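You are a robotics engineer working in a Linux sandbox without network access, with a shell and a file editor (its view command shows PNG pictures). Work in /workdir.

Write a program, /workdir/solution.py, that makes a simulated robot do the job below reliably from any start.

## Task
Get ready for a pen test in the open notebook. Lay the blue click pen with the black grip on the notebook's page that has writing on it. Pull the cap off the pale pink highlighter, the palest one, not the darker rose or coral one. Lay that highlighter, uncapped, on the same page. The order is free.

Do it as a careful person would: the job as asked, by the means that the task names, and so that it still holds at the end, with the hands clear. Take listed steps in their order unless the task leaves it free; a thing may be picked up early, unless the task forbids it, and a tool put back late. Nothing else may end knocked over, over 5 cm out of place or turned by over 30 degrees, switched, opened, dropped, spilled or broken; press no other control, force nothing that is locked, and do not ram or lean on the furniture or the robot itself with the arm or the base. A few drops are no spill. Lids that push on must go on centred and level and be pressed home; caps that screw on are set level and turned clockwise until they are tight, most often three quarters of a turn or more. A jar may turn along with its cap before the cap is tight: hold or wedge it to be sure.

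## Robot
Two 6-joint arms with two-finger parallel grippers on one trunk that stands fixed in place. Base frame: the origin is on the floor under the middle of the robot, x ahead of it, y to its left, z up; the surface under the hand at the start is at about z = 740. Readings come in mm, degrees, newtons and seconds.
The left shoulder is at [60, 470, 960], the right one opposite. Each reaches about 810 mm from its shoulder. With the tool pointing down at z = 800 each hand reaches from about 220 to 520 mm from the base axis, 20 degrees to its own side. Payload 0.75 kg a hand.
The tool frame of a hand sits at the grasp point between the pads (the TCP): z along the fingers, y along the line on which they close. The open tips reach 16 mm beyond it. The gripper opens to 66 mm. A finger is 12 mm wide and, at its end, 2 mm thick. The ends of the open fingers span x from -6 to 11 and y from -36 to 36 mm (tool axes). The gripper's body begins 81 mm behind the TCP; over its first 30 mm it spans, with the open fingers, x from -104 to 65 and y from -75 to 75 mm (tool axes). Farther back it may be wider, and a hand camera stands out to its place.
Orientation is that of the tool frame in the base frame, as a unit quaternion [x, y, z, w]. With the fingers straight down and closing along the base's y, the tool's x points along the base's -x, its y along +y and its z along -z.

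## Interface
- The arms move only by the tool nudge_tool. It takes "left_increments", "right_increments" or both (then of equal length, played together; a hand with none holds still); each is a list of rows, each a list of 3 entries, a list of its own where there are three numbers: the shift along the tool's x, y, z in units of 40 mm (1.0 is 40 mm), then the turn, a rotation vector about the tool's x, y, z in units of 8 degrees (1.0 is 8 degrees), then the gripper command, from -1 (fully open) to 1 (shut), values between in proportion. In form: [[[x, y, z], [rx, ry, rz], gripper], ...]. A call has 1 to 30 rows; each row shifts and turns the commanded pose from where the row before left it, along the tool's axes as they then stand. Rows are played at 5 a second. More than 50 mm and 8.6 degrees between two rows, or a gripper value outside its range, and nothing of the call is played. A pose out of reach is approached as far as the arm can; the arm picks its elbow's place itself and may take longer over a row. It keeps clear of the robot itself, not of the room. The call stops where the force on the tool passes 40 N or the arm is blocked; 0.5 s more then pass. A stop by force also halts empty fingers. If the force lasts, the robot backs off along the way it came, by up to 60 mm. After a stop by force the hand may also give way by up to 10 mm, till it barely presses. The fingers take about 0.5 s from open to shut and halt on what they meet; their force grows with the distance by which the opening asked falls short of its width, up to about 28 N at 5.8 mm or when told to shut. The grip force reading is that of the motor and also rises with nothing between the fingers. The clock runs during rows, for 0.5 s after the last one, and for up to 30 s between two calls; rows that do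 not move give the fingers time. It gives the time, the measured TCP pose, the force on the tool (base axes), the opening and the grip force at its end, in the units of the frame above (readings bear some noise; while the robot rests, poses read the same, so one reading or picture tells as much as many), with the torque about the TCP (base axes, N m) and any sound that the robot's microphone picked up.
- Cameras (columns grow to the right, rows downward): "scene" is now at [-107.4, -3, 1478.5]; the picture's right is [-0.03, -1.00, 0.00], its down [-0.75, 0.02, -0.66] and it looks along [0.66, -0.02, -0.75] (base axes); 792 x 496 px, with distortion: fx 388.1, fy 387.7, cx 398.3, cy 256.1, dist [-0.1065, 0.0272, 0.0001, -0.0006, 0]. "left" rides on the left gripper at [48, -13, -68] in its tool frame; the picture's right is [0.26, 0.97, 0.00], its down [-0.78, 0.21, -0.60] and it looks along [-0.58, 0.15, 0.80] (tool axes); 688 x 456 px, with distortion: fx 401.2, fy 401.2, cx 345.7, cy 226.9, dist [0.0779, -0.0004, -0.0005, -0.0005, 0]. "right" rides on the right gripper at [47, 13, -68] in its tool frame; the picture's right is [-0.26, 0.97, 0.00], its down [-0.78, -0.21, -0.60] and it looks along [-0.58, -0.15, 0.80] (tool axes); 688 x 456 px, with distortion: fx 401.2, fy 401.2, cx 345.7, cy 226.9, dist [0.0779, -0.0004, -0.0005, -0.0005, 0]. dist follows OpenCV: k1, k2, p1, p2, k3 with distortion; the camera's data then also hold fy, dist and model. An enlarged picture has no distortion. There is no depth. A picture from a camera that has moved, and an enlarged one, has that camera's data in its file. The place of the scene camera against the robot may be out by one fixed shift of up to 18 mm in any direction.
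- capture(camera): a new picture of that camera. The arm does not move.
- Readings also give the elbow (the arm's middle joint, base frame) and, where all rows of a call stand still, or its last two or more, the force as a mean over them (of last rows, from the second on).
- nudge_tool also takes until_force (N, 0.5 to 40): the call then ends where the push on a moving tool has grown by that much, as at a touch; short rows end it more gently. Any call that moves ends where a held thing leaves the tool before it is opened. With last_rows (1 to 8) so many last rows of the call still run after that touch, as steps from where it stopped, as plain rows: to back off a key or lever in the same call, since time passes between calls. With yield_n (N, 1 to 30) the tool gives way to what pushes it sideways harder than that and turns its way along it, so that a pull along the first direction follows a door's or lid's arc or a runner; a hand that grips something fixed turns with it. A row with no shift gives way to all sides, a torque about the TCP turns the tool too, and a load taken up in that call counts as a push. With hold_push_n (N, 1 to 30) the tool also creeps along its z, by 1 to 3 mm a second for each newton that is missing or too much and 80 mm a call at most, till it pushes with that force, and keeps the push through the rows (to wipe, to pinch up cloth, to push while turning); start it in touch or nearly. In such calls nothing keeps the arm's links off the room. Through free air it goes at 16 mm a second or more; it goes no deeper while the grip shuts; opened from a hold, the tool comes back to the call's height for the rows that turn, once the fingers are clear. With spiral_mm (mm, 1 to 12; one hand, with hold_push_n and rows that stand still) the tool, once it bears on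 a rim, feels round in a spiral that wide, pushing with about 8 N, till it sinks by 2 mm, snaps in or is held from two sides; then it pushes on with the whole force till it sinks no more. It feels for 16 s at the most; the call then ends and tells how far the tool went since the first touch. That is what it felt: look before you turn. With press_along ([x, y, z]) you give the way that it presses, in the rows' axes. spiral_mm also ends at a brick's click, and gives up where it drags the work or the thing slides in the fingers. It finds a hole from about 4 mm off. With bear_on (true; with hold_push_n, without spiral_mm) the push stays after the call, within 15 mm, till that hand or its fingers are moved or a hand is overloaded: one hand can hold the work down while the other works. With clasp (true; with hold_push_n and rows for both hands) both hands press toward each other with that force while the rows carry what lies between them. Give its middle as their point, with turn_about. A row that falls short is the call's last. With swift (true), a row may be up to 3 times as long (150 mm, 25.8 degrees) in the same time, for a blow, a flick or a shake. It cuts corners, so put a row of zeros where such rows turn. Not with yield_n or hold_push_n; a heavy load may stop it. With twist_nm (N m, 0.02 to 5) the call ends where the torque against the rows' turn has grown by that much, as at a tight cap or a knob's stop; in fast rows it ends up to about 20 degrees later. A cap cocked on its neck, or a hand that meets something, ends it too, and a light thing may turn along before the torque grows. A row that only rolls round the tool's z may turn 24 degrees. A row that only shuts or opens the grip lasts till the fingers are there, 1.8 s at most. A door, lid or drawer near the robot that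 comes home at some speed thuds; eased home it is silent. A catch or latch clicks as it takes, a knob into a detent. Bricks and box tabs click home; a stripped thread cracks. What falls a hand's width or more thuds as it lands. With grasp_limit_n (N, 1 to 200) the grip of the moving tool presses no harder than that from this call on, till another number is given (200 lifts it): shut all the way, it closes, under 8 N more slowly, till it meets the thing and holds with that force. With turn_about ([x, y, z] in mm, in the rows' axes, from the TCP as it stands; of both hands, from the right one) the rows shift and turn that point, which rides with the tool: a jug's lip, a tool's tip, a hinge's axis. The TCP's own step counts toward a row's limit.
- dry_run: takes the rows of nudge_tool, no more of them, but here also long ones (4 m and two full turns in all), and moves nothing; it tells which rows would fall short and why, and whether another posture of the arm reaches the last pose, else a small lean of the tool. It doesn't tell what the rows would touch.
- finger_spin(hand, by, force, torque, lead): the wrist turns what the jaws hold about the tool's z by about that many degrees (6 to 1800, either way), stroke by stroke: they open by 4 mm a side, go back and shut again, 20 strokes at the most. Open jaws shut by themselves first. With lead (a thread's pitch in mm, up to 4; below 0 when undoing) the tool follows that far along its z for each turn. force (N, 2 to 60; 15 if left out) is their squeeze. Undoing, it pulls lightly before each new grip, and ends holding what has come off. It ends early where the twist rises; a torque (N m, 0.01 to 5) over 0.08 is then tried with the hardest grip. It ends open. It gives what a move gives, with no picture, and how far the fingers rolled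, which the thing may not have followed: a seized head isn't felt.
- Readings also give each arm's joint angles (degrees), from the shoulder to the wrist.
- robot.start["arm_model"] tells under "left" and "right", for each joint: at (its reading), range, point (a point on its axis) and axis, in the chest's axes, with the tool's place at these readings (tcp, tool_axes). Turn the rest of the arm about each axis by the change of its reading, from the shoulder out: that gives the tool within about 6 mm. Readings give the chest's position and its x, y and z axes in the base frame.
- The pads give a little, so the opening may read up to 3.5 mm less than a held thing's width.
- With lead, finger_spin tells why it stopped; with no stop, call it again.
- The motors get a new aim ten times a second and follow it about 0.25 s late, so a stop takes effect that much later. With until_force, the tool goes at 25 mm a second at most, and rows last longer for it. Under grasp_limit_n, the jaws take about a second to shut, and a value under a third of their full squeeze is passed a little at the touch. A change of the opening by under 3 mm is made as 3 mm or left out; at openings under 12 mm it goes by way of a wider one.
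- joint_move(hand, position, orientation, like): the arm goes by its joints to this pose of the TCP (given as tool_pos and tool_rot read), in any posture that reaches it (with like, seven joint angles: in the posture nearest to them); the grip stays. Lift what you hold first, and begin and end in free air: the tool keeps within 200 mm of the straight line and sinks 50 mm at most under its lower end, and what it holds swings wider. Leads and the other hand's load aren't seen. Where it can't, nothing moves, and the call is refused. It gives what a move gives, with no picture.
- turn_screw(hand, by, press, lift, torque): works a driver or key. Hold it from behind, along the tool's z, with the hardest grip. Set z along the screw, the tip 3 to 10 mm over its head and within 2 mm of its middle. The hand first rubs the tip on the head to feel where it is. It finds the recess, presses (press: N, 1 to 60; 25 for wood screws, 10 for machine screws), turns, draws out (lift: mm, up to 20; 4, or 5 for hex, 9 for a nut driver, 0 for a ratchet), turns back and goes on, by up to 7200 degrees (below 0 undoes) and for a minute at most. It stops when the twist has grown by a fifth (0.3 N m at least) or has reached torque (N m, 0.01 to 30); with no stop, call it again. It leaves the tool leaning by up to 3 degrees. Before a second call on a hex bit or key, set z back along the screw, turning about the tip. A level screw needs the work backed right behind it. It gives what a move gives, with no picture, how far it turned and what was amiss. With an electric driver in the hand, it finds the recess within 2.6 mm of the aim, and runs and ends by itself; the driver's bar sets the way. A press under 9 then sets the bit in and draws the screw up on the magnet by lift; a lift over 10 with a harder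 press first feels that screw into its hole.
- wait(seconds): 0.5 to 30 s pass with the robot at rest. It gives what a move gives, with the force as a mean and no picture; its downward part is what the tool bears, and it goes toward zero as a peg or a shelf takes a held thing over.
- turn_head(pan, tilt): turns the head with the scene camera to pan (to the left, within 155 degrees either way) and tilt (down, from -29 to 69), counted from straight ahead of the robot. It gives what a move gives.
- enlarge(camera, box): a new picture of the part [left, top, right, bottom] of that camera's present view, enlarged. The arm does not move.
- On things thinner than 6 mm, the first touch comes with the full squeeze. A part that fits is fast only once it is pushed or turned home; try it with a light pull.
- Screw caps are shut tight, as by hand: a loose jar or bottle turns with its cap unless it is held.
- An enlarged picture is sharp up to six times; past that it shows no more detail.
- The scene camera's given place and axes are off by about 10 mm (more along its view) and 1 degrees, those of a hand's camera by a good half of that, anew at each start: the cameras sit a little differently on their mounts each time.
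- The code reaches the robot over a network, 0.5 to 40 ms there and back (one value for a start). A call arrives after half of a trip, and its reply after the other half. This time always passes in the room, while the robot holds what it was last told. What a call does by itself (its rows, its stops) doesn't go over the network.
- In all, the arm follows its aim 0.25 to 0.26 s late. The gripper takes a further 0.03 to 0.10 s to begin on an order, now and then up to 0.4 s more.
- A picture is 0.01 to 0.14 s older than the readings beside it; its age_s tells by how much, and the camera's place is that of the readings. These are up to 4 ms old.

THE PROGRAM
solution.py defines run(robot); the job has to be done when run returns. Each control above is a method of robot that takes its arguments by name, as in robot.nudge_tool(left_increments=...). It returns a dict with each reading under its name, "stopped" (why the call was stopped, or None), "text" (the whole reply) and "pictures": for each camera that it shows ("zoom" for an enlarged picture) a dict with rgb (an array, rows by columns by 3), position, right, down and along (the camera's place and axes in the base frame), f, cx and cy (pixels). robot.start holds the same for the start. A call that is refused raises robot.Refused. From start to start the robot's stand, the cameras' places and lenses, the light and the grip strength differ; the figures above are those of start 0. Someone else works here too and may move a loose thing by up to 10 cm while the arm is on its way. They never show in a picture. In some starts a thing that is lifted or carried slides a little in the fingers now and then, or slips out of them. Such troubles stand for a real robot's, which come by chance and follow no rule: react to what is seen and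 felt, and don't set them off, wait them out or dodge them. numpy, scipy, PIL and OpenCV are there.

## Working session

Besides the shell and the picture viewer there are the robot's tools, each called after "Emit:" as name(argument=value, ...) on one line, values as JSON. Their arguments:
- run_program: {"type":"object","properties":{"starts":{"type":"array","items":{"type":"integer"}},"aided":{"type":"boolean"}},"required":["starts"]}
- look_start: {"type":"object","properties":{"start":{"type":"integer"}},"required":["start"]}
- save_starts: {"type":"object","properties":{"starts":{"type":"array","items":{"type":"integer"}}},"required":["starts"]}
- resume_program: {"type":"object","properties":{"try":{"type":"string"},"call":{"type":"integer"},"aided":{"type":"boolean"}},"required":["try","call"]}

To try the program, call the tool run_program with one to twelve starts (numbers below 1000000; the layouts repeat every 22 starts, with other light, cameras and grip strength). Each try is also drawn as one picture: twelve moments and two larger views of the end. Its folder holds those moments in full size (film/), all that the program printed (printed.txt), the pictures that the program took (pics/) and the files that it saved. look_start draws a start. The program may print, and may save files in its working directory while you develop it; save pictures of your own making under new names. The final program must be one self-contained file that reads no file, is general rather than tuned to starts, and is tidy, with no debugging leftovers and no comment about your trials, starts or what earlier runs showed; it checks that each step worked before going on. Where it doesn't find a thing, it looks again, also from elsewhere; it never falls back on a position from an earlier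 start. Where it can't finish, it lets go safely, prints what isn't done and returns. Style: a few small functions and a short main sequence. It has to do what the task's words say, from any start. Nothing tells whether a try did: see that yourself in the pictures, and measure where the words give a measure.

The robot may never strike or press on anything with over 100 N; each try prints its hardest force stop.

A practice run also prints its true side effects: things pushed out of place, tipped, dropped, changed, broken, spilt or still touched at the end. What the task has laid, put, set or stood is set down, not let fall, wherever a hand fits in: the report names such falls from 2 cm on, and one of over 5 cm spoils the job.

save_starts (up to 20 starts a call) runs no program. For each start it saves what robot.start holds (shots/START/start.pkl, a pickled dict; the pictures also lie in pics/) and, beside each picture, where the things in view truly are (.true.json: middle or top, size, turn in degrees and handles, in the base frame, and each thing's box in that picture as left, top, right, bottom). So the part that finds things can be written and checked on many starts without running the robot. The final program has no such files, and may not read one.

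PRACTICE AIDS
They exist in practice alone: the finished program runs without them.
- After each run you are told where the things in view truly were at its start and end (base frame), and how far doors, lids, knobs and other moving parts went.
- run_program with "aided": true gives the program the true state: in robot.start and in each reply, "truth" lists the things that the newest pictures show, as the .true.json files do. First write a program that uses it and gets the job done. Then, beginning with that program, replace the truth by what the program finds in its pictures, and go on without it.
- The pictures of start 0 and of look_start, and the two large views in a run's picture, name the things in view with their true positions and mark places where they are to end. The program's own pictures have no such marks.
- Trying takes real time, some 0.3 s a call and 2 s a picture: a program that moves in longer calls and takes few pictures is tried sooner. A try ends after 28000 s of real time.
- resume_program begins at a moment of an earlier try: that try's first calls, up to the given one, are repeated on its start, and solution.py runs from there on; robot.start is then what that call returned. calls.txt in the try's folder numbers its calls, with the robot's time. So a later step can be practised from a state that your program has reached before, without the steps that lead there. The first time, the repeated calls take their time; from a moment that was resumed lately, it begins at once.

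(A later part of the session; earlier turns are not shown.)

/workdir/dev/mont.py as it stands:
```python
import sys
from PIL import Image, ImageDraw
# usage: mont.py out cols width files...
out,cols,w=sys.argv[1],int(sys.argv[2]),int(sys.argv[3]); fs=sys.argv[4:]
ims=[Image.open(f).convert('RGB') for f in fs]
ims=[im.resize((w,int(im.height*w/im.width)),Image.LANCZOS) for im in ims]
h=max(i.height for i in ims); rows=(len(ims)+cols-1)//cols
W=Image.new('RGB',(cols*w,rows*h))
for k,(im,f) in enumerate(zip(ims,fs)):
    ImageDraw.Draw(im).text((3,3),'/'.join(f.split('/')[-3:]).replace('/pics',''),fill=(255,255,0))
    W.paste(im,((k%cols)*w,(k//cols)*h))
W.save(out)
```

Emit:
run_program(starts=[101,102,103,104,105,106])

```text
start 101: the program ran to its end; ended at 202 s after 202 calls; force stops 0; side effects: none; picture: runs/020_start101/film.png
truly, at the start (base frame, mm): blue wave pen middle [314.0, -49.0, 745.0], turned -90.0 degrees; notebook's left page top [504.0, -100.0, 753.0], turned -81.0 degrees; pale pink highlighter middle [358.0, 50.0, 745.0], turned -90.0 degrees; pale pink highlighter cap middle [301.0, 50.0, 745.0], turned -90.0 degrees; raised right page middle [555.0, -227.0, 786.0], its own corners [[443.0, -183.0, 753.0], [464.0, -308.0, 802.0], [666.0, -277.0, 802.0], [648.0, -151.0, 753.0]], 96% lying open; blue wave pen button middle [384.0, -50.0, 744.0], slid to -0.0 (shut 0.0, open 5.0); blue wave pen clip middle [359.0, -43.0, 747.0], turned to -0.0 degrees (shut 0.0, open 12.0); coral felt pen cap middle [495.0, 55.0, 746.0], turned -87.0 degrees; rose highlighter cap middle [491.0, 36.0, 746.0], turned -83.0 degrees; brown gel pen tip middle [471.0, 4.0, 746.0], slid to -0.0 (shut 0.0, open 4.0); blossom notebook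 middle [534.0, -96.0, 747.0], turned -81.0 degrees; notebook cover middle [556.0, -243.0, 742.0], turned to 180.0 degrees (shut 0.0, open 180.0); brown felt pen cap middle [538.0, -427.0, 861.0], turned -12.0 degrees; red felt pen cap middle [527.0, -436.0, 861.0], turned 78.0 degrees; brown gel pen middle [530.0, 13.0, 745.0], turned -81.0 degrees; rose highlighter middle [547.0, 43.0, 745.0], turned -83.0 degrees
truly, at the end (base frame, mm): blue wave pen middle [491.0, -82.0, 758.0], turned -87.0 degrees; notebook's left page top [504.0, -100.0, 753.0], turned -81.0 degrees; pale pink highlighter middle [505.0, -129.0, 759.0], turned 96.0 degrees; white postcard middle [500.0, 250.0, 740.0], turned -84.0 degrees; pale pink highlighter cap middle [340.0, 73.0, 745.0], turned 179.0 degrees; pink postcard middle [490.0, 430.0, 740.0], turned -95.0 degrees; raised right page middle [555.0, -227.0, 786.0], its own corners [[443.0, -183.0, 753.0], [464.0, -309.0, 801.0], [666.0, -277.0, 801.0], [648.0, -151.0, 753.0]], 96% lying open; notebook cover middle [556.0, -243.0, 742.0], turned to 180.0 degrees (shut 0.0, open 180.0); blossom pen pouch middle [530.0, -460.0, 800.0]; blossom notebook middle [534.0, -96.0, 747.0], turned -81.0 degrees; coral felt pen cap middle [495.0, 55.0, 746.0], turned -87.0 degrees; blue wave pen clip middle [535.0, -74.0, 757.0], turned to -0.0 degrees (shut 0.0, open 12.0); lilac puffy sticker middle [465.0, 558.0, 741.0], turned -90.0 degrees; rose highlighter cap middle [491.0, 36.0, 746.0], turned -83.0 degrees; blue wave pen button middle [561.0, -80.0, 758.0], slid to -0.0 (shut 0.0, open 5.0); brown gel pen tip middle [471.0, 4.0, 746.0], slid to -0.0 (shut 0.0, open 4.0)
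truly, parts that move: blue wave pen button slides from 0 (shut) to 5 (open) mm: -0 at the start, -0 to -0 on the way, -0 at the end; blue wave pen clip turns from 0 (shut) to 12 (open) degrees: -0 at the start, -0 to -0 on the way, -0 at the end; brown gel pen tip slides from 0 (shut) to 4 (open) mm: -0 at the start, -0 to -0 on the way, -0 at the end; notebook cover turns from 0 (shut) to 180 (open) degrees: 180 at the start, 180 to 180 on the way, 180 at the end; clear gel pen button slides from 0 (shut) to 5 (open) mm: -0 at the start, -0 to -0 on the way, -0 at the end; brown gel pen clip turns from 0 (shut) to 12 (open) degrees: -0 at the start, -0 to -0 on the way, -0 at the end; brown gel pen button slides from 0 (shut) to 5 (open) mm: -0 at the start, -0 to -0 on the way, -0 at the end
Done.

start 102: the program ran to its end; ended at 227 s after 223 calls; force stops 0; side effects: none; picture: runs/020_start102/film.png
truly, at the start (base frame, mm): blue wave pen middle [315.0, 1.0, 745.0], turned -90.0 degrees; notebook's left page top [504.0, -50.0, 753.0], turned -81.0 degrees; pale pink highlighter middle [358.0, 100.0, 745.0], turned -90.0 degrees; raised right page middle [555.0, -177.0, 786.0], its own corners [[443.0, -133.0, 753.0], [464.0, -258.0, 802.0], [666.0, -227.0, 802.0], [648.0, -101.0, 753.0]], 96% lying open; blue wave pen clip middle [359.0, 7.0, 747.0], turned to -0.0 degrees (shut 0.0, open 12.0); blossom notebook middle [534.0, -46.0, 747.0], turned -81.0 degrees; notebook cover middle [556.0, -193.0, 742.0], turned to 180.0 degrees (shut 0.0, open 180.0); white postcard middle [500.0, 300.0, 740.0], turned -84.0 degrees; coral felt pen cap middle [495.0, 105.0, 746.0], turned -87.0 degrees; rose highlighter cap middle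 [491.0, 86.0, 746.0], turned -83.0 degrees; brown gel pen middle [530.0, 63.0, 745.0], turned -81.0 degrees; pale pink highlighter cap middle [301.0, 100.0, 745.0], turned -90.0 degrees; coral felt pen middle [551.0, 108.0, 745.0], turned -87.0 degrees; brown felt pen cap middle [538.0, -377.0, 861.0], turned -12.0 degrees; rose highlighter middle [547.0, 93.0, 745.0], turned -83.0 degrees; red felt pen cap middle [527.0, -386.0, 861.0], turned 78.0 degrees
truly, at the end (base frame, mm): blue wave pen middle [503.0, -32.0, 758.0], turned -80.0 degrees; notebook's left page top [504.0, -49.0, 753.0], turned -81.0 degrees; pale pink highlighter middle [518.0, -75.0, 759.0], turned 97.0 degrees; white postcard middle [500.0, 300.0, 740.0], turned -84.0 degrees; pale pink highlighter cap middle [343.0, 87.0, 745.0], turned -178.0 degrees; blossom pen pouch middle [530.0, -410.0, 800.0]; raised right page middle [555.0, -176.0, 785.0], its own corners [[442.0, -131.0, 753.0], [464.0, -258.0, 799.0], [666.0, -227.0, 799.0], [648.0, -100.0, 753.0]], 96% lying open; coral felt pen cap middle [495.0, 105.0, 746.0], turned -87.0 degrees; pink postcard middle [490.0, 480.0, 740.0], turned -95.0 degrees; notebook cover middle [555.0, -192.0, 742.0], turned to 180.0 degrees (shut 0.0, open 180.0); rose highlighter cap middle [491.0, 86.0, 746.0], turned -83.0 degrees; brown gel pen tip middle [471.0, 54.0, 746.0], slid to -0.0 (shut 0.0, open 4.0); coral felt pen middle [551.0, 108.0, 745.0], turned -87.0 degrees; rose highlighter middle [547.0, 93.0, 745.0], turned -83.0 degrees; brown gel pen middle [530.0, 63.0, 745.0], turned -81.0 degrees; coaster middle [490.0, -570.0, 743.0], turned -90.0 degrees
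truly, parts that move: blue wave pen clip turns from 0 (shut) to 12 (open) degrees: -0 at the start, -0 to -0 on the way, -0 at the end; notebook cover turns from 0 (shut) to 180 (open) degrees: 180 at the start, 180 to 180 on the way, 180 at the end; brown gel pen clip turns from 0 (shut) to 12 (open) degrees: -0 at the start, -0 to -0 on the way, -0 at the end; pink gel pen button slides from 0 (shut) to 5 (open) mm: -0 at the start, -0 to -0 on the way, -0 at the end; lilac propelling pencil button slides from 0 (shut) to 5 (open) mm: -0 at the start, -0 to -0 on the way, -0 at the end; black ballpoint pen button slides from 0 (shut) to 5 (open) mm: -0 at the start, -0 to -0 on the way, -0 at the end; clear gel pen button slides from 0 (shut) to 5 (open) mm: -0 at the start, -0 to -0 on the way, -0 at the end; white and orange pen button slides from 0 (shut) to 5 (open) mm: -0 at the start, -0 to -0 on the way, -0 at the end
Done.

start 103: the program ran to its end; ended at 189 s after 184 calls; force stops 0; side effects: none; picture: runs/020_start103/film.png
truly, at the start (base frame, mm): blue wave pen middle [314.0, -49.0, 745.0], turned -90.0 degrees; notebook's left page top [504.0, -100.0, 753.0], turned -81.0 degrees; pale pink highlighter middle [358.0, 50.0, 745.0], turned -90.0 degrees; coral felt pen cap middle [495.0, 55.0, 746.0], turned -87.0 degrees; rose highlighter cap middle [491.0, 36.0, 746.0], turned -83.0 degrees; pale pink highlighter cap middle [301.0, 50.0, 745.0], turned -90.0 degrees; white postcard middle [500.0, 250.0, 740.0], turned -84.0 degrees; coral felt pen middle [551.0, 58.0, 745.0], turned -87.0 degrees; brown gel pen middle [530.0, 13.0, 745.0], turned -81.0 degrees; rose highlighter middle [547.0, 43.0, 745.0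], turned -83.0 degrees; blue wave pen clip middle [359.0, -43.0, 747.0], turned to -0.0 degrees (shut 0.0, open 12.0); blue wave pen button middle [384.0, -50.0, 744.0], slid to -0.0 (shut 0.0, open 5.0); raised right page middle [555.0, -227.0, 786.0], its own corners [[443.0, -183.0, 753.0], [464.0, -308.0, 802.0], [666.0, -277.0, 802.0], [648.0, -151.0, 753.0]], 96% lying open; red felt pen cap middle [527.0, -436.0, 861.0], turned 78.0 degrees; brown felt pen cap middle [538.0, -427.0, 861.0], turned -12.0 degrees; eraser middle [640.0, 160.0, 746.0], turned -20.0 degrees
truly, at the end (base frame, mm): blue wave pen middle [496.0, -84.0, 758.0], turned -81.0 degrees; notebook's left page top [503.0, -100.0, 753.0], turned -81.0 degrees; pale pink highlighter middle [504.0, -130.0, 759.0], turned 96.0 degrees; white postcard middle [500.0, 250.0, 740.0], turned -84.0 degrees; pale pink highlighter cap middle [322.0, 71.0, 745.0], turned -180.0 degrees; pink postcard middle [490.0, 430.0, 740.0], turned -95.0 degrees; raised right page middle [555.0, -227.0, 785.0], its own corners [[442.0, -183.0, 753.0], [464.0, -309.0, 800.0], [666.0, -277.0, 800.0], [648.0, -151.0, 753.0]], 96% lying open; notebook cover middle [556.0, -243.0, 742.0], turned to 180.0 degrees (shut 0.0, open 180.0); blossom pen pouch middle [530.0, -460.0, 800.0]; coral felt pen cap middle [495.0, 55.0, 746.0], turned -87.0 degrees; blossom notebook middle [534.0, -96.0, 747.0], turned -81.0 degrees; rose highlighter cap middle [491.0, 36.0, 746.0], turned -83.0 degrees; lilac puffy sticker middle [465.0, 558.0, 741.0], turned -90.0 degrees; blue wave pen clip middle [538.0, -72.0, 757.0], turned to -0.0 degrees (shut 0.0, open 12.0); brown gel pen tip middle [471.0, 4.0, 746.0], slid to -0.0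 (shut 0.0, open 4.0); blue wave pen button middle [564.0, -75.0, 758.0], slid to -0.0 (shut 0.0, open 5.0)
truly, parts that move: blue wave pen clip turns from 0 (shut) to 12 (open) degrees: -0 at the start, -0 to -0 on the way, -0 at the end; blue wave pen button slides from 0 (shut) to 5 (open) mm: -0 at the start, -0 to -0 on the way, -0 at the end; notebook cover turns from 0 (shut) to 180 (open) degrees: 180 at the start, 180 to 180 on the way, 180 at the end; clear gel pen button slides from 0 (shut) to 5 (open) mm: -0 at the start, -0 to -0 on the way, -0 at the end; brown gel pen tip slides from 0 (shut) to 4 (open) mm: -0 at the start, -0 to -0 on the way, -0 at the end; brown gel pen clip turns from 0 (shut) to 12 (open) degrees: -0 at the start, -0 to -0 on the way, -0 at the end; brown gel pen button slides from 0 (shut) to 5 (open) mm: -0 at the start, -0 to -0 on the way, -0 at the end
Done.

start 104: the program ran to its end; ended at 180 s after 173 calls; force stops 0; side effects: none; picture: runs/020_start104/film.png
truly, at the start (base frame, mm): blue wave pen middle [315.0, 1.0, 745.0], turned -90.0 degrees; notebook's left page top [504.0, -50.0, 753.0], turned -81.0 degrees; pale pink highlighter middle [357.0, 100.0, 745.0], turned -90.0 degrees; pale pink highlighter cap middle [301.0, 100.0, 745.0], turned -90.0 degrees; coral felt pen cap middle [495.0, 105.0, 746.0], turned -87.0 degrees; rose highlighter cap middle [491.0, 86.0, 746.0], turned -83.0 degrees; blue wave pen clip middle [359.0, 7.0, 747.0], turned to -0.0 degrees (shut 0.0, open 12.0); white postcard middle [500.0, 300.0, 740.0], turned -84.0 degrees; blue wave pen button middle [384.0, 0.0, 744.0], slid to -0.0 (shut 0.0, open 5.0); brown gel pen middle [530.0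, 63.0, 745.0], turned -81.0 degrees; coral felt pen middle [551.0, 108.0, 745.0], turned -87.0 degrees; rose highlighter middle [547.0, 93.0, 745.0], turned -83.0 degrees; brown gel pen clip middle [566.0, 65.0, 748.0], turned to -0.0 degrees (shut 0.0, open 12.0); raised right page middle [555.0, -177.0, 786.0], its own corners [[443.0, -133.0, 753.0], [464.0, -258.0, 802.0], [666.0, -226.0, 802.0], [648.0, -101.0, 753.0]], 96% lying open; blossom notebook middle [534.0, -46.0, 747.0], turned -81.0 degrees; eraser middle [640.0, 210.0, 746.0], turned -20.0 degrees
truly, at the end (base frame, mm): blue wave pen middle [502.0, -34.0, 758.0], turned -81.0 degrees; notebook's left page top [504.0, -50.0, 753.0], turned -81.0 degrees; pale pink highlighter middle [518.0, -79.0, 759.0], turned 96.0 degrees; white postcard middle [500.0, 300.0, 740.0], turned -84.0 degrees; pale pink highlighter cap middle [332.0, 83.0, 745.0], turned 180.0 degrees; blossom pen pouch middle [530.0, -410.0, 800.0]; raised right page middle [555.0, -177.0, 785.0], its own corners [[443.0, -133.0, 753.0], [464.0, -259.0, 800.0], [666.0, -227.0, 800.0], [648.0, -101.0, 753.0]], 96% lying open; coral felt pen cap middle [495.0, 105.0, 746.0], turned -87.0 degrees; pink postcard middle [490.0, 480.0, 740.0], turned -95.0 degrees; notebook cover middle [556.0, -193.0, 742.0], turned to 180.0 degrees (shut 0.0, open 180.0); rose highlighter cap middle [491.0, 86.0, 746.0], turned -83.0 degrees; brown gel pen tip middle [471.0, 54.0, 746.0], slid to -0.0 (shut 0.0, open 4.0); coral felt pen middle [551.0, 108.0, 745.0], turned -87.0 degrees; rose highlighter middle [547.0, 93.0, 745.0], turned -83.0 degrees; brown gel pen middle [530.0, 63.0, 745.0], turned -81.0 degrees; blossom notebook middle [534.0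, -46.0, 747.0], turned -81.0 degrees
truly, parts that move: blue wave pen clip turns from 0 (shut) to 12 (open) degrees: -0 at the start, -0 to -0 on the way, -0 at the end; blue wave pen button slides from 0 (shut) to 5 (open) mm: -0 at the start, -0 to -0 on the way, -0 at the end; brown gel pen clip turns from 0 (shut) to 12 (open) degrees: -0 at the start, -0 to -0 on the way, -0 at the end; notebook cover turns from 0 (shut) to 180 (open) degrees: 180 at the start, 180 to 180 on the way, 180 at the end; pink gel pen button slides from 0 (shut) to 5 (open) mm: -0 at the start, -0 to -0 on the way, -0 at the end; lilac propelling pencil button slides from 0 (shut) to 5 (open) mm: -0 at the start, -0 to -0 on the way, -0 at the end; black ballpoint pen button slides from 0 (shut) to 5 (open) mm: -0 at the start, -0 to -0 on the way, -0 at the end; white and orange pen button slides from 0 (shut) to 5 (open) mm: -0 at the start, -0 to -0 on the way, -0 at the end
Done.

start 105: the program ran to its end; ended at 193 s after 180 calls; force stops 0; side effects: none; picture: runs/020_start105/film.png
truly, at the start (base frame, mm): blue wave pen middle [315.0, 1.0, 745.0], turned -90.0 degrees; notebook's left page top [504.0, -50.0, 753.0], turned -81.0 degrees; pale pink highlighter middle [358.0, 100.0, 745.0], turned -90.0 degrees; raised right page middle [555.0, -177.0, 786.0], its own corners [[443.0, -133.0, 753.0], [464.0, -258.0, 802.0], [666.0, -227.0, 802.0], [648.0, -101.0, 753.0]], 96% lying open; brown felt pen cap middle [538.0, -377.0, 861.0], turned -12.0 degrees; red felt pen cap middle [527.0, -386.0, 861.0], turned 78.0 degrees; notebook cover middle [556.0, -193.0, 742.0], turned to 180.0 degrees (shut 0.0, open 180.0); blue felt pen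 cap middle [518.0, -436.0, 861.0], turned 79.0 degrees; clear gel pen button middle [547.0, -425.0, 870.0], slid to -0.0 (shut 0.0, open 5.0); clear gel pen clip middle [553.0, -417.0, 844.0], turned to -0.0 degrees (shut 0.0, open 12.0); grey felt pen cap middle [518.0, -450.0, 861.0], turned 167.0 degrees; blossom pen pouch middle [530.0, -410.0, 800.0]; clear gel pen middle [545.0, -406.0, 804.0], turned 94.0 degrees; blossom notebook middle [534.0, -46.0, 747.0], turned -81.0 degrees; white and orange pen middle [543.0, -418.0, 804.0], turned 106.0 degrees; blue wave pen button middle [384.0, 0.0, 744.0], slid to -0.0 (shut 0.0, open 5.0)
truly, at the end (base frame, mm): blue wave pen middle [498.0, -35.0, 758.0], turned -83.0 degrees; notebook's left page top [504.0, -49.0, 753.0], turned -81.0 degrees; pale pink highlighter middle [513.0, -84.0, 759.0], turned 93.0 degrees; white postcard middle [500.0, 300.0, 740.0], turned -84.0 degrees; pale pink highlighter cap middle [348.0, 90.0, 745.0], turned 178.0 degrees; blossom pen pouch middle [530.0, -410.0, 800.0]; raised right page middle [555.0, -177.0, 785.0], its own corners [[442.0, -132.0, 753.0], [464.0, -258.0, 800.0], [666.0, -227.0, 800.0], [648.0, -100.0, 753.0]], 96% lying open; coral felt pen cap middle [495.0, 105.0, 746.0], turned -87.0 degrees; pink postcard middle [490.0, 480.0, 740.0], turned -95.0 degrees; notebook cover middle [555.0, -192.0, 742.0], turned to 180.0 degrees (shut 0.0, open 180.0); rose highlighter cap middle [491.0, 86.0, 746.0], turned -83.0 degrees; brown gel pen tip middle [471.0, 54.0, 746.0], slid to -0.0 (shut 0.0, open 4.0); coral felt pen middle [551.0, 108.0, 745.0], turned -87.0 degrees; rose highlighter middle [547.0, 93.0, 745.0], turned -83.0 degrees; brown gel pen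 middle [530.0, 63.0, 745.0], turned -81.0 degrees; coaster middle [490.0, -570.0, 743.0], turned -90.0 degrees
truly, parts that move: notebook cover turns from 0 (shut) to 180 (open) degrees: 180 at the start, 180 to 180 on the way, 180 at the end; clear gel pen button slides from 0 (shut) to 5 (open) mm: -0 at the start, -0 to -0 on the way, -0 at the end; clear gel pen clip turns from 0 (shut) to 12 (open) degrees: -0 at the start, -0 to -0 on the way, -0 at the end; blue wave pen button slides from 0 (shut) to 5 (open) mm: -0 at the start, -0 to -0 on the way, -0 at the end; blue wave pen clip turns from 0 (shut) to 12 (open) degrees: -0 at the start, -0 to -0 on the way, -0 at the end; brown gel pen tip slides from 0 (shut) to 4 (open) mm: -0 at the start, -0 to -0 on the way, -0 at the end; brown gel pen clip turns from 0 (shut) to 12 (open) degrees: -0 at the start, -0 to -0 on the way, -0 at the end; brown gel pen button slides from 0 (shut) to 5 (open) mm: -0 at the start, -0 to -0 on the way, -0 at the end
Done.

start 106: the program ran to its end; ended at 225 s after 218 calls; force stops 0; side effects: none; picture: runs/020_start106/film.png
truly, at the start (base frame, mm): blue wave pen middle [315.0, 1.0, 745.0], turned -90.0 degrees; notebook's left page top [504.0, -50.0, 753.0], turned -81.0 degrees; pale pink highlighter middle [358.0, 100.0, 745.0], turned -90.0 degrees; pale pink highlighter cap middle [301.0, 100.0, 745.0], turned -90.0 degrees; blue wave pen clip middle [359.0, 7.0, 747.0], turned to -0.0 degrees (shut 0.0, open 12.0); blue wave pen button middle [384.0, 0.0, 744.0], slid to -0.0 (shut 0.0, open 5.0); coral felt pen cap middle [495.0, 105.0, 746.0], turned -87.0 degrees; rose highlighter cap middle [491.0, 86.0, 746.0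], turned -83.0 degrees; raised right page middle [555.0, -177.0, 786.0], its own corners [[443.0, -133.0, 753.0], [464.0, -258.0, 802.0], [666.0, -227.0, 802.0], [648.0, -101.0, 753.0]], 96% lying open; white postcard middle [500.0, 300.0, 740.0], turned -84.0 degrees; brown gel pen tip middle [471.0, 54.0, 746.0], slid to -0.0 (shut 0.0, open 4.0); blossom notebook middle [534.0, -46.0, 747.0], turned -81.0 degrees; brown gel pen middle [530.0, 63.0, 745.0], turned -81.0 degrees; coral felt pen middle [551.0, 108.0, 745.0], turned -87.0 degrees; rose highlighter middle [547.0, 93.0, 745.0], turned -83.0 degrees; notebook cover middle [556.0, -193.0, 742.0], turned to 180.0 degrees (shut 0.0, open 180.0)
truly, at the end (base frame, mm): blue wave pen middle [507.0, -30.0, 758.0], turned -81.0 degrees; notebook's left page top [504.0, -50.0, 753.0], turned -81.0 degrees; pale pink highlighter middle [527.0, -75.0, 759.0], turned 100.0 degrees; white postcard middle [500.0, 300.0, 740.0], turned -84.0 degrees; pale pink highlighter cap middle [345.0, 88.0, 745.0], turned 180.0 degrees; blossom pen pouch middle [530.0, -410.0, 800.0]; raised right page middle [555.0, -177.0, 785.0], its own corners [[443.0, -132.0, 753.0], [464.0, -258.0, 800.0], [666.0, -227.0, 800.0], [648.0, -100.0, 753.0]], 96% lying open; coral felt pen cap middle [495.0, 105.0, 746.0], turned -87.0 degrees; notebook cover middle [556.0, -193.0, 742.0], turned to 180.0 degrees (shut 0.0, open 180.0); pink postcard middle [490.0, 480.0, 740.0], turned -95.0 degrees; rose highlighter cap middle [491.0, 86.0, 746.0], turned -83.0 degrees; brown gel pen tip middle [471.0, 54.0, 746.0], slid to -0.0 (shut 0.0, open 4.0); coral felt pen middle [551.0, 108.0, 745.0], turned -87.0 degrees; rose highlighter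 middle [547.0, 93.0, 745.0], turned -83.0 degrees; brown gel pen middle [530.0, 63.0, 745.0], turned -81.0 degrees; blossom notebook middle [534.0, -45.0, 747.0], turned -81.0 degrees
truly, parts that move: blue wave pen clip turns from 0 (shut) to 12 (open) degrees: -0 at the start, -0 to -0 on the way, -0 at the end; blue wave pen button slides from 0 (shut) to 5 (open) mm: -0 at the start, -0 to -0 on the way, -0 at the end; brown gel pen tip slides from 0 (shut) to 4 (open) mm: -0 at the start, -0 to -0 on the way, -0 at the end; notebook cover turns from 0 (shut) to 180 (open) degrees: 180 at the start, 180 to 180 on the way, 180 at the end; brown gel pen clip turns from 0 (shut) to 12 (open) degrees: -0 at the start, -0 to -0 on the way, -0 at the end; brown gel pen button slides from 0 (shut) to 5 (open) mm: -0 at the start, -0 to -0 on the way, -0 at the end; binding strip turns from 20 (shut) to 179 (open) degrees: 54.4 at the start, 54.4 to 54.4 on the way, 54.4 at the end
Done.
```

```bash
cd /workdir && python3 dev/mont.py /tmp/g.png 3 420 $(for s in 101 102 103 104 105 106; do ls runs/020_start$s/pics/*_zoom.png | tail -1; done)
```

```text
(no output)
```

View /tmp/g.png

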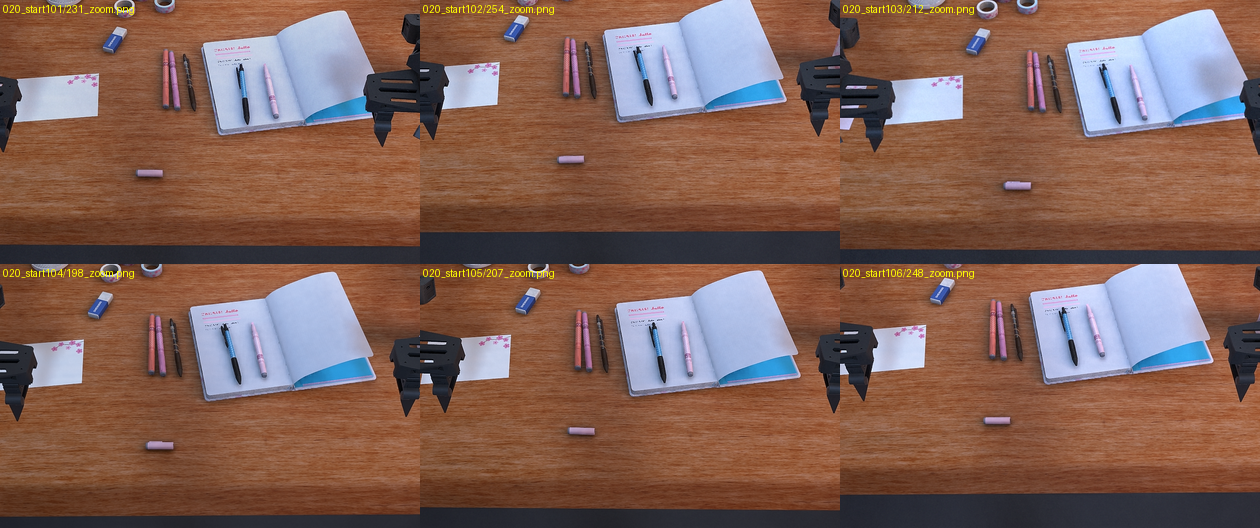

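Emit:
run_program(starts=[2210,3317,4425,55503,66614,777719])

```text
start 2210: the program ran to its end; ended at 203 s after 214 calls; force stops 0; side effects: none; picture: runs/021_start2210/film.png
truly, at the start (base frame, mm): blue wave pen middle [315.0, 1.0, 745.0], turned -90.0 degrees; notebook's left page top [504.0, -50.0, 753.0], turned -81.0 degrees; pale pink highlighter middle [357.0, 100.0, 745.0], turned -90.0 degrees; pale pink highlighter cap middle [301.0, 100.0, 745.0], turned -90.0 degrees; coral felt pen cap middle [495.0, 105.0, 746.0], turned -87.0 degrees; rose highlighter cap middle [491.0, 86.0, 746.0], turned -83.0 degrees; brown gel pen tip middle [471.0, 54.0, 746.0], slid to -0.0 (shut 0.0, open 4.0); blue wave pen clip middle [359.0, 7.0, 747.0], turned to -0.0 degrees (shut 0.0, open 12.0); white postcard middle [500.0, 300.0, 740.0], turned -84.0 degrees; blue wave pen button middle [384.0, 0.0, 744.0], slid to -0.0 (shut 0.0, open 5.0); brown gel pen middle [530.0, 63.0, 745.0], turned -81.0 degrees; coral felt pen middle [551.0, 108.0, 745.0], turned -87.0 degrees; rose highlighter middle [547.0, 93.0, 745.0], turned -83.0 degrees; brown gel pen clip middle [566.0, 65.0, 748.0], turned to -0.0 degrees (shut 0.0, open 12.0); raised right page middle [555.0, -177.0, 786.0], its own corners [[443.0, -133.0, 753.0], [464.0, -258.0, 802.0], [666.0, -226.0, 802.0], [648.0, -101.0, 753.0]], 96% lying open; brown gel pen button middle [599.0, 75.0, 744.0], slid to -0.0 (shut 0.0, open 5.0)
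truly, at the end (base frame, mm): blue wave pen middle [504.0, -29.0, 758.0], turned -82.0 degrees; notebook's left page top [504.0, -50.0, 753.0], turned -81.0 degrees; pale pink highlighter middle [523.0, -74.0, 759.0], turned 100.0 degrees; pale pink highlighter cap middle [322.0, 89.0, 746.0], turned -179.0 degrees; white postcard middle [500.0, 300.0, 740.0], turned -84.0 degrees; blossom pen pouch middle [530.0, -410.0, 800.0]; raised right page middle [555.0, -177.0, 785.0], its own corners [[443.0, -133.0, 753.0], [464.0, -259.0, 800.0], [666.0, -227.0, 800.0], [648.0, -101.0, 753.0]], 96% lying open; coral felt pen cap middle [495.0, 105.0, 746.0], turned -87.0 degrees; pink postcard middle [490.0, 480.0, 740.0], turned -95.0 degrees; rose highlighter cap middle [491.0, 86.0, 746.0], turned -83.0 degrees; notebook cover middle [556.0, -193.0, 742.0], turned to 180.0 degrees (shut 0.0, open 180.0); brown gel pen tip middle [471.0, 54.0, 746.0], slid to -0.0 (shut 0.0, open 4.0); coral felt pen middle [551.0, 108.0, 745.0], turned -87.0 degrees; rose highlighter middle [547.0, 93.0, 745.0], turned -83.0 degrees; brown gel pen middle [530.0, 63.0, 745.0], turned -81.0 degrees; blossom notebook middle [534.0, -46.0, 747.0], turned -81.0 degrees
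truly, parts that move: brown gel pen tip slides from 0 (shut) to 4 (open) mm: -0 at the start, -0 to -0 on the way, -0 at the end; blue wave pen clip turns from 0 (shut) to 12 (open) degrees: -0 at the start, -0 to -0 on the way, -0 at the end; blue wave pen button slides from 0 (shut) to 5 (open) mm: -0 at the start, -0 to -0 on the way, -0 at the end; brown gel pen clip turns from 0 (shut) to 12 (open) degrees: -0 at the start, -0 to -0 on the way, -0 at the end; brown gel pen button slides from 0 (shut) to 5 (open) mm: -0 at the start, -0 to -0 on the way, -0 at the end; notebook cover turns from 0 (shut) to 180 (open) degrees: 180 at the start, 180 to 180 on the way, 180 at the end; clear gel pen button slides from 0 (shut) to 5 (open) mm: -0 at the start, -0 to -0 on the way, -0 at the end; white and orange pen button slides from 0 (shut) to 5 (open) mm: -0 at the start, -0 to -0 on the way, -0 at the end
Done.

start 3317: the program ran to its end; ended at 182 s after 181 calls; force stops 0; side effects: none; picture: runs/021_start3317/film.png
truly, at the start (base frame, mm): blue wave pen middle [315.0, 1.0, 745.0], turned -90.0 degrees; notebook's left page top [504.0, -50.0, 753.0], turned -81.0 degrees; pale pink highlighter middle [357.0, 100.0, 745.0], turned -90.0 degrees; blue wave pen clip middle [359.0, 7.0, 747.0], turned to -0.0 degrees (shut 0.0, open 12.0); blue wave pen button middle [384.0, 0.0, 744.0], slid to -0.0 (shut 0.0, open 5.0); pale pink highlighter cap middle [301.0, 100.0, 745.0], turned -90.0 degrees; raised right page middle [555.0, -177.0, 786.0], its own corners [[443.0, -133.0, 753.0], [464.0, -258.0, 802.0], [666.0, -226.0, 802.0], [648.0, -101.0, 753.0]], 96% lying open; white postcard middle [500.0, 300.0, 740.0],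 turned -84.0 degrees; coral felt pen cap middle [495.0, 105.0, 746.0], turned -87.0 degrees; blossom notebook middle [534.0, -46.0, 747.0], turned -81.0 degrees; rose highlighter cap middle [491.0, 86.0, 746.0], turned -83.0 degrees; notebook cover middle [556.0, -193.0, 742.0], turned to 180.0 degrees (shut 0.0, open 180.0); coral felt pen middle [551.0, 108.0, 745.0], turned -87.0 degrees; rose highlighter middle [547.0, 93.0, 745.0], turned -83.0 degrees; brown gel pen middle [530.0, 63.0, 745.0], turned -81.0 degrees; brown felt pen cap middle [538.0, -377.0, 861.0], turned -12.0 degrees
truly, at the end (base frame, mm): blue wave pen middle [509.0, -30.0, 758.0], turned -82.0 degrees; notebook's left page top [504.0, -50.0, 753.0], turned -81.0 degrees; pale pink highlighter middle [527.0, -80.0, 759.0], turned 94.0 degrees; white postcard middle [500.0, 300.0, 740.0], turned -84.0 degrees; pale pink highlighter cap middle [336.0, 76.0, 745.0], turned 176.0 degrees; blossom pen pouch middle [530.0, -410.0, 800.0]; raised right page middle [555.0, -177.0, 785.0], its own corners [[443.0, -133.0, 753.0], [464.0, -259.0, 800.0], [666.0, -227.0, 800.0], [648.0, -100.0, 753.0]], 96% lying open; pink postcard middle [490.0, 480.0, 740.0], turned -95.0 degrees; coral felt pen cap middle [495.0, 105.0, 746.0], turned -87.0 degrees; notebook cover middle [556.0, -193.0, 742.0], turned to 180.0 degrees (shut 0.0, open 180.0); rose highlighter cap middle [491.0, 86.0, 746.0], turned -83.0 degrees; brown gel pen tip middle [471.0, 54.0, 746.0], slid to -0.0 (shut 0.0, open 4.0); coral felt pen middle [551.0, 108.0, 745.0], turned -87.0 degrees; rose highlighter middle [547.0, 93.0, 745.0], turned -83.0 degrees; brown gel pen middle [530.0, 63.0, 745.0], turned -81.0 degrees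; coaster middle [490.0, -570.0, 743.0], turned -90.0 degrees
truly, parts that move: blue wave pen clip turns from 0 (shut) to 12 (open) degrees: -0 at the start, -0 to -0 on the way, -0 at the end; blue wave pen button slides from 0 (shut) to 5 (open) mm: -0 at the start, -0 to -0 on the way, -0 at the end; notebook cover turns from 0 (shut) to 180 (open) degrees: 180 at the start, 180 to 180 on the way, 180 at the end; pink gel pen button slides from 0 (shut) to 5 (open) mm: -0 at the start, -0 to -0 on the way, -0 at the end; lilac propelling pencil button slides from 0 (shut) to 5 (open) mm: -0 at the start, -0 to -0 on the way, -0 at the end; clear gel pen button slides from 0 (shut) to 5 (open) mm: -0 at the start, -0 to -0 on the way, -0 at the end; clear gel pen clip turns from 0 (shut) to 12 (open) degrees: -0 at the start, -0 to -0 on the way, -0 at the end; brown gel pen tip slides from 0 (shut) to 4 (open) mm: -0 at the start, -0 to -0 on the way, -0 at the end
Done.

start 4425: the program ran to its end; ended at 198 s after 202 calls; force stops 0; side effects: none; picture: runs/021_start4425/film.png
truly, at the start (base frame, mm): blue wave pen middle [365.0, 1.0, 745.0], turned -90.0 degrees; notebook's left page top [554.0, -50.0, 753.0], turned -81.0 degrees; pale pink highlighter middle [408.0, 100.0, 745.0], turned -90.0 degrees; pale pink highlighter cap middle [351.0, 100.0, 745.0], turned -90.0 degrees; blue wave pen clip middle [409.0, 6.0, 747.0], turned to -0.0 degrees (shut 0.0, open 12.0); blue wave pen button middle [434.0, 0.0, 744.0], slid to -0.0 (shut 0.0, open 5.0); brown gel pen tip middle [521.0, 54.0, 746.0], slid to -0.0 (shut 0.0, open 4.0); rose highlighter cap middle [541.0, 86.0, 746.0], turned -83.0 degrees; coral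 felt pen cap middle [545.0, 105.0, 746.0], turned -87.0 degrees; raised right page middle [605.0, -177.0, 786.0], its own corners [[493.0, -133.0, 753.0], [514.0, -258.0, 802.0], [716.0, -227.0, 802.0], [698.0, -101.0, 753.0]], 96% lying open; blossom notebook middle [584.0, -46.0, 747.0], turned -81.0 degrees; brown gel pen middle [580.0, 63.0, 745.0], turned -81.0 degrees; notebook cover middle [606.0, -193.0, 742.0], turned to 180.0 degrees (shut 0.0, open 180.0); rose highlighter middle [597.0, 93.0, 745.0], turned -83.0 degrees; coral felt pen middle [601.0, 108.0, 745.0], turned -87.0 degrees; red felt pen cap middle [577.0, -386.0, 861.0], turned 78.0 degrees
truly, at the end (base frame, mm): blue wave pen middle [553.0, -32.0, 758.0], turned -83.0 degrees; notebook's left page top [554.0, -49.0, 753.0], turned -81.0 degrees; pale pink highlighter middle [565.0, -75.0, 759.0], turned 97.0 degrees; pale pink highlighter cap middle [346.0, 76.0, 745.0], turned 179.0 degrees; white postcard middle [550.0, 300.0, 740.0], turned -84.0 degrees; red felt pen cap middle [577.0, -386.0, 861.0], turned 78.0 degrees; brown felt pen cap middle [588.0, -377.0, 861.0], turned -12.0 degrees; blossom pen pouch middle [580.0, -410.0, 800.0]; clear gel pen button middle [597.0, -425.0, 870.0], slid to -0.0 (shut 0.0, open 5.0); white and orange pen middle [593.0, -418.0, 804.0], turned 106.0 degrees; coral felt pen cap middle [545.0, 105.0, 746.0], turned -87.0 degrees; raised right page middle [605.0, -177.0, 785.0], its own corners [[493.0, -132.0, 753.0], [514.0, -258.0, 800.0], [716.0, -227.0, 800.0], [698.0, -100.0, 753.0]], 96% lying open; pink postcard middle [540.0, 480.0, 740.0], turned -95.0 degrees; rose highlighter cap middle [541.0, 86.0, 746.0], turned -83.0 degrees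; notebook cover middle [606.0, -192.0, 742.0], turned to 180.0 degrees (shut 0.0, open 180.0); brown gel pen tip middle [521.0, 54.0, 746.0], slid to -0.0 (shut 0.0, open 4.0)
truly, parts that move: blue wave pen clip turns from 0 (shut) to 12 (open) degrees: -0 at the start, -0 to -0 on the way, -0 at the end; blue wave pen button slides from 0 (shut) to 5 (open) mm: -0 at the start, -0 to -0 on the way, -0 at the end; brown gel pen tip slides from 0 (shut) to 4 (open) mm: -0 at the start, -0 to -0 on the way, -0 at the end; notebook cover turns from 0 (shut) to 180 (open) degrees: 180 at the start, 180 to 180 on the way, 180 at the end; pink gel pen button slides from 0 (shut) to 5 (open) mm: -0 at the start, -0 to -0 on the way, -0 at the end; lilac propelling pencil clip turns from 0 (shut) to 12 (open) degrees: -0 at the start, -0 to -0 on the way, -0 at the end; lilac propelling pencil button slides from 0 (shut) to 5 (open) mm: -0 at the start, -0 to -0 on the way, -0 at the end; clear gel pen button slides from 0 (shut) to 5 (open) mm: -0 at the start, -0 to -0 on the way, -0 at the end
Done.

start 55503: the program ran to its end; ended at 192 s after 189 calls; force stops 0; side effects: none; picture: runs/021_start55503/film.png
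truly, at the start (base frame, mm): blue wave pen middle [315.0, 1.0, 745.0], turned -90.0 degrees; notebook's left page top [504.0, -50.0, 753.0], turned -81.0 degrees; pale pink highlighter middle [357.0, 100.0, 745.0], turned -90.0 degrees; coral felt pen cap middle [495.0, 105.0, 746.0], turned -87.0 degrees; pale pink highlighter cap middle [301.0, 100.0, 745.0], turned -90.0 degrees; rose highlighter cap middle [491.0, 86.0, 746.0], turned -83.0 degrees; brown gel pen tip middle [471.0, 54.0, 746.0], slid to -0.0 (shut 0.0, open 4.0); blue wave pen clip middle [359.0, 7.0, 747.0], turned to -0.0 degrees (shut 0.0, open 12.0); blue wave pen button middle [384.0, 0.0, 744.0], slid to -0.0 (shut 0.0, open 5.0); brown gel pen middle [530.0, 63.0, 745.0], turned -81.0 degrees; rose highlighter middle [547.0, 93.0, 745.0], turned -83.0 degrees; coral felt pen middle [551.0, 108.0, 745.0], turned -87.0 degrees; white postcard middle [500.0, 300.0, 740.0], turned -84.0 degrees; brown gel pen clip middle [566.0, 65.0, 748.0], turned to -0.0 degrees (shut 0.0, open 12.0); brown gel pen button middle [599.0, 75.0, 744.0], slid to -0.0 (shut 0.0, open 5.0); raised right page middle [555.0, -177.0, 786.0], its own corners [[443.0, -133.0, 753.0], [464.0, -258.0, 802.0], [666.0, -226.0, 802.0], [648.0, -101.0, 753.0]], 96% lying open
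truly, at the end (base frame, mm): blue wave pen middle [503.0, -36.0, 758.0], turned -82.0 degrees; notebook's left page top [504.0, -49.0, 753.0], turned -81.0 degrees; pale pink highlighter middle [515.0, -81.0, 759.0], turned 95.0 degrees; white postcard middle [500.0, 300.0, 740.0], turned -84.0 degrees; pale pink highlighter cap middle [343.0, 88.0, 745.0], turned 179.0 degrees; blossom pen pouch middle [530.0, -410.0, 800.0]; raised right page middle [555.0, -176.0, 785.0], its own corners [[443.0, -132.0, 753.0], [464.0, -258.0, 800.0], [666.0, -226.0, 800.0], [648.0, -100.0, 753.0]], 96% lying open; coral felt pen cap middle [495.0, 105.0, 746.0], turned -87.0 degrees; pink postcard middle [490.0, 480.0, 740.0], turned -95.0 degrees; notebook cover middle [556.0, -192.0, 742.0], turned to 180.0 degrees (shut 0.0, open 180.0); rose highlighter cap middle [491.0, 86.0, 746.0], turned -83.0 degrees; brown gel pen tip middle [471.0, 54.0, 746.0], slid to -0.0 (shut 0.0, open 4.0); coral felt pen middle [551.0, 108.0, 745.0], turned -87.0 degrees; rose highlighter middle [547.0, 93.0, 745.0], turned -83.0 degrees; brown gel pen middle [530.0, 63.0, 745.0], turned -81.0 degrees; coaster middle [490.0, -570.0, 743.0], turned -90.0 degrees
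truly, parts that move: brown gel pen tip slides from 0 (shut) to 4 (open) mm: -0 at the start, -0 to -0 on the way, -0 at the end; blue wave pen clip turns from 0 (shut) to 12 (open) degrees: -0 at the start, -0 to -0 on the way, -0 at the end; blue wave pen button slides from 0 (shut) to 5 (open) mm: -0 at the start, -0 to -0 on the way, -0 at the end; brown gel pen clip turns from 0 (shut) to 12 (open) degrees: -0 at the start, -0 to -0 on the way, -0 at the end; brown gel pen button slides from 0 (shut) to 5 (open) mm: -0 at the start, -0 to -0 on the way, -0 at the end; notebook cover turns from 0 (shut) to 180 (open) degrees: 180 at the start, 180 to 180 on the way, 180 at the end; black ballpoint pen button slides from 0 (shut) to 5 (open) mm: -0 at the start, -0 to -0 on the way, -0 at the end; clear gel pen button slides from 0 (shut) to 5 (open) mm: -0 at the start, -0 to -0 on the way, -0 at the end
Done.

start 66614: the program ran to its end; ended at 202 s after 198 calls; force stops 0; side effects: none; picture: runs/021_start66614/film.png
truly, at the start (base frame, mm): blue wave pen middle [315.0, 1.0, 745.0], turned -90.0 degrees; notebook's left page top [504.0, -50.0, 753.0], turned -81.0 degrees; pale pink highlighter middle [358.0, 100.0, 745.0], turned -90.0 degrees; white postcard middle [500.0, 300.0, 740.0], turned -84.0 degrees; coral felt pen cap middle [495.0, 105.0, 746.0], turned -87.0 degrees; rose highlighter cap middle [491.0, 86.0, 746.0], turned -83.0 degrees; coral felt pen middle [551.0, 108.0, 745.0], turned -87.0 degrees; pale pink highlighter cap middle [301.0, 100.0, 745.0], turned -90.0 degrees; rose highlighter middle [547.0, 93.0, 745.0], turned -83.0 degrees; brown gel pen middle [530.0, 63.0, 745.0], turned -81.0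 degrees; blue wave pen clip middle [359.0, 7.0, 747.0], turned to -0.0 degrees (shut 0.0, open 12.0); blue wave pen button middle [384.0, 0.0, 744.0], slid to -0.0 (shut 0.0, open 5.0); eraser middle [640.0, 210.0, 746.0], turned -20.0 degrees; raised right page middle [555.0, -177.0, 786.0], its own corners [[443.0, -133.0, 753.0], [464.0, -258.0, 802.0], [666.0, -227.0, 802.0], [648.0, -101.0, 753.0]], 96% lying open; blossom notebook middle [534.0, -46.0, 747.0], turned -81.0 degrees; pink postcard middle [490.0, 480.0, 740.0], turned -95.0 degrees
truly, at the end (base frame, mm): blue wave pen middle [497.0, -34.0, 758.0], turned -80.0 degrees; notebook's left page top [504.0, -50.0, 753.0], turned -81.0 degrees; pale pink highlighter middle [511.0, -76.0, 759.0], turned 100.0 degrees; white postcard middle [500.0, 300.0, 740.0], turned -84.0 degrees; pale pink highlighter cap middle [325.0, 85.0, 745.0], turned -179.0 degrees; blossom pen pouch middle [530.0, -410.0, 800.0]; raised right page middle [555.0, -177.0, 785.0], its own corners [[443.0, -133.0, 753.0], [464.0, -259.0, 800.0], [666.0, -227.0, 800.0], [648.0, -101.0, 753.0]], 96% lying open; coral felt pen cap middle [495.0, 105.0, 746.0], turned -87.0 degrees; pink postcard middle [490.0, 480.0, 740.0], turned -95.0 degrees; rose highlighter cap middle [491.0, 86.0, 746.0], turned -83.0 degrees; notebook cover middle [556.0, -193.0, 742.0], turned to 180.0 degrees (shut 0.0, open 180.0); brown gel pen tip middle [471.0, 54.0, 746.0], slid to -0.0 (shut 0.0, open 4.0); coral felt pen middle [551.0, 108.0, 745.0], turned -87.0 degrees; rose highlighter middle [547.0, 93.0, 745.0], turned -83.0 degrees; brown gel pen middle [530.0, 63.0, 745.0], turned -81.0 degrees; blossom notebook middle [534.0, -46.0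, 747.0], turned -81.0 degrees
truly, parts that move: blue wave pen clip turns from 0 (shut) to 12 (open) degrees: -0 at the start, -0 to -0 on the way, -0 at the end; blue wave pen button slides from 0 (shut) to 5 (open) mm: -0 at the start, -0 to -0 on the way, -0 at the end; notebook cover turns from 0 (shut) to 180 (open) degrees: 180 at the start, 180 to 180 on the way, 180 at the end; clear gel pen button slides from 0 (shut) to 5 (open) mm: -0 at the start, -0 to -0 on the way, -0 at the end; clear gel pen clip turns from 0 (shut) to 12 (open) degrees: -0 at the start, -0 to -0 on the way, -0 at the end; brown gel pen tip slides from 0 (shut) to 4 (open) mm: -0 at the start, -0 to -0 on the way, -0 at the end; brown gel pen clip turns from 0 (shut) to 12 (open) degrees: -0 at the start, -0 to -0 on the way, -0 at the end; brown gel pen button slides from 0 (shut) to 5 (open) mm: -0 at the start, -0 to -0 on the way, -0 at the end
Done.

start 777719: the program ran to its end; ended at 193 s after 193 calls; force stops 0; side effects: none; picture: runs/021_start777719/film.png
truly, at the start (base frame, mm): blue wave pen middle [315.0, 1.0, 745.0], turned -90.0 degrees; notebook's left page top [504.0, -50.0, 753.0], turned -81.0 degrees; pale pink highlighter middle [357.0, 100.0, 745.0], turned -90.0 degrees; pale pink highlighter cap middle [301.0, 100.0, 745.0], turned -90.0 degrees; coral felt pen cap middle [495.0, 105.0, 746.0], turned -87.0 degrees; blue wave pen clip middle [359.0, 7.0, 747.0], turned to -0.0 degrees (shut 0.0, open 12.0); blue wave pen button middle [384.0, 0.0, 744.0], slid to -0.0 (shut 0.0, open 5.0); rose highlighter cap middle [491.0, 86.0, 746.0], turned -83.0 degrees; white postcard middle [500.0, 300.0, 740.0], turned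 -84.0 degrees; raised right page middle [555.0, -177.0, 786.0], its own corners [[443.0, -133.0, 753.0], [464.0, -258.0, 802.0], [666.0, -226.0, 802.0], [648.0, -101.0, 753.0]], 96% lying open; coral felt pen middle [551.0, 108.0, 745.0], turned -87.0 degrees; brown gel pen middle [530.0, 63.0, 745.0], turned -81.0 degrees; rose highlighter middle [547.0, 93.0, 745.0], turned -83.0 degrees; blossom notebook middle [534.0, -46.0, 747.0], turned -81.0 degrees; notebook cover middle [556.0, -193.0, 742.0], turned to 180.0 degrees (shut 0.0, open 180.0); brown gel pen button middle [599.0, 75.0, 744.0], slid to -0.0 (shut 0.0, open 5.0)
truly, at the end (base frame, mm): blue wave pen middle [502.0, -30.0, 758.0], turned -83.0 degrees; notebook's left page top [504.0, -50.0, 753.0], turned -81.0 degrees; pale pink highlighter middle [519.0, -83.0, 759.0], turned 95.0 degrees; white postcard middle [500.0, 300.0, 740.0], turned -84.0 degrees; pale pink highlighter cap middle [339.0, 75.0, 745.0], turned 180.0 degrees; blossom pen pouch middle [530.0, -410.0, 800.0]; raised right page middle [555.0, -177.0, 785.0], its own corners [[443.0, -133.0, 753.0], [464.0, -259.0, 800.0], [666.0, -227.0, 800.0], [648.0, -101.0, 753.0]], 96% lying open; coral felt pen cap middle [495.0, 105.0, 746.0], turned -87.0 degrees; pink postcard middle [490.0, 480.0, 740.0], turned -95.0 degrees; notebook cover middle [556.0, -193.0, 742.0], turned to 180.0 degrees (shut 0.0, open 180.0); rose highlighter cap middle [491.0, 86.0, 746.0], turned -83.0 degrees; brown gel pen tip middle [471.0, 54.0, 746.0], slid to -0.0 (shut 0.0, open 4.0); coral felt pen middle [551.0, 108.0, 745.0], turned -87.0 degrees; rose highlighter middle [547.0, 93.0, 745.0], turned -83.0 degrees; brown gel pen middle [530.0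, 63.0, 745.0], turned -81.0 degrees; coaster middle [490.0, -570.0, 743.0], turned -90.0 degrees
truly, parts that move: blue wave pen clip turns from 0 (shut) to 12 (open) degrees: -0 at the start, -0 to -0 on the way, -0 at the end; blue wave pen button slides from 0 (shut) to 5 (open) mm: -0 at the start, -0 to -0 on the way, -0 at the end; notebook cover turns from 0 (shut) to 180 (open) degrees: 180 at the start, 180 to 180 on the way, 180 at the end; brown gel pen button slides from 0 (shut) to 5 (open) mm: -0 at the start, -0 to -0 on the way, -0 at the end; black ballpoint pen button slides from 0 (shut) to 5 (open) mm: -0 at the start, -0 to -0 on the way, -0 at the end; clear gel pen button slides from 0 (shut) to 5 (open) mm: -0 at the start, -0 to -0 on the way, -0 at the end; white and orange pen button slides from 0 (shut) to 5 (open) mm: -0 at the start, -0 to -0 on the way, -0 at the end; brown gel pen tip slides from 0 (shut) to 4 (open) mm: -0 at the start, -0 to -0 on the way, -0 at the end
Done.
```

```bash
cd /workdir && python3 dev/mont.py /tmp/g.png 3 420 $(for s in 2210 3317 4425 55503 66614 777719; do ls runs/021_start$s/pics/*_zoom.png | tail -1; done); cmp solution.py runs/021_start2210/solution.py && cmp solution.py runs/020_start101/solution.py && echo same file; grep -nE 'open\(|imread|imwrite|truth|pickle|print\(' solution.py; cat runs/02[01]_*/printed.txt | sort | uniq -c
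```

```text
same file
629:            print(f"{step}: {setback}")
632:    print("Not done: " + "; ".join(steps) if steps else "Done.")
     12 Done.
```

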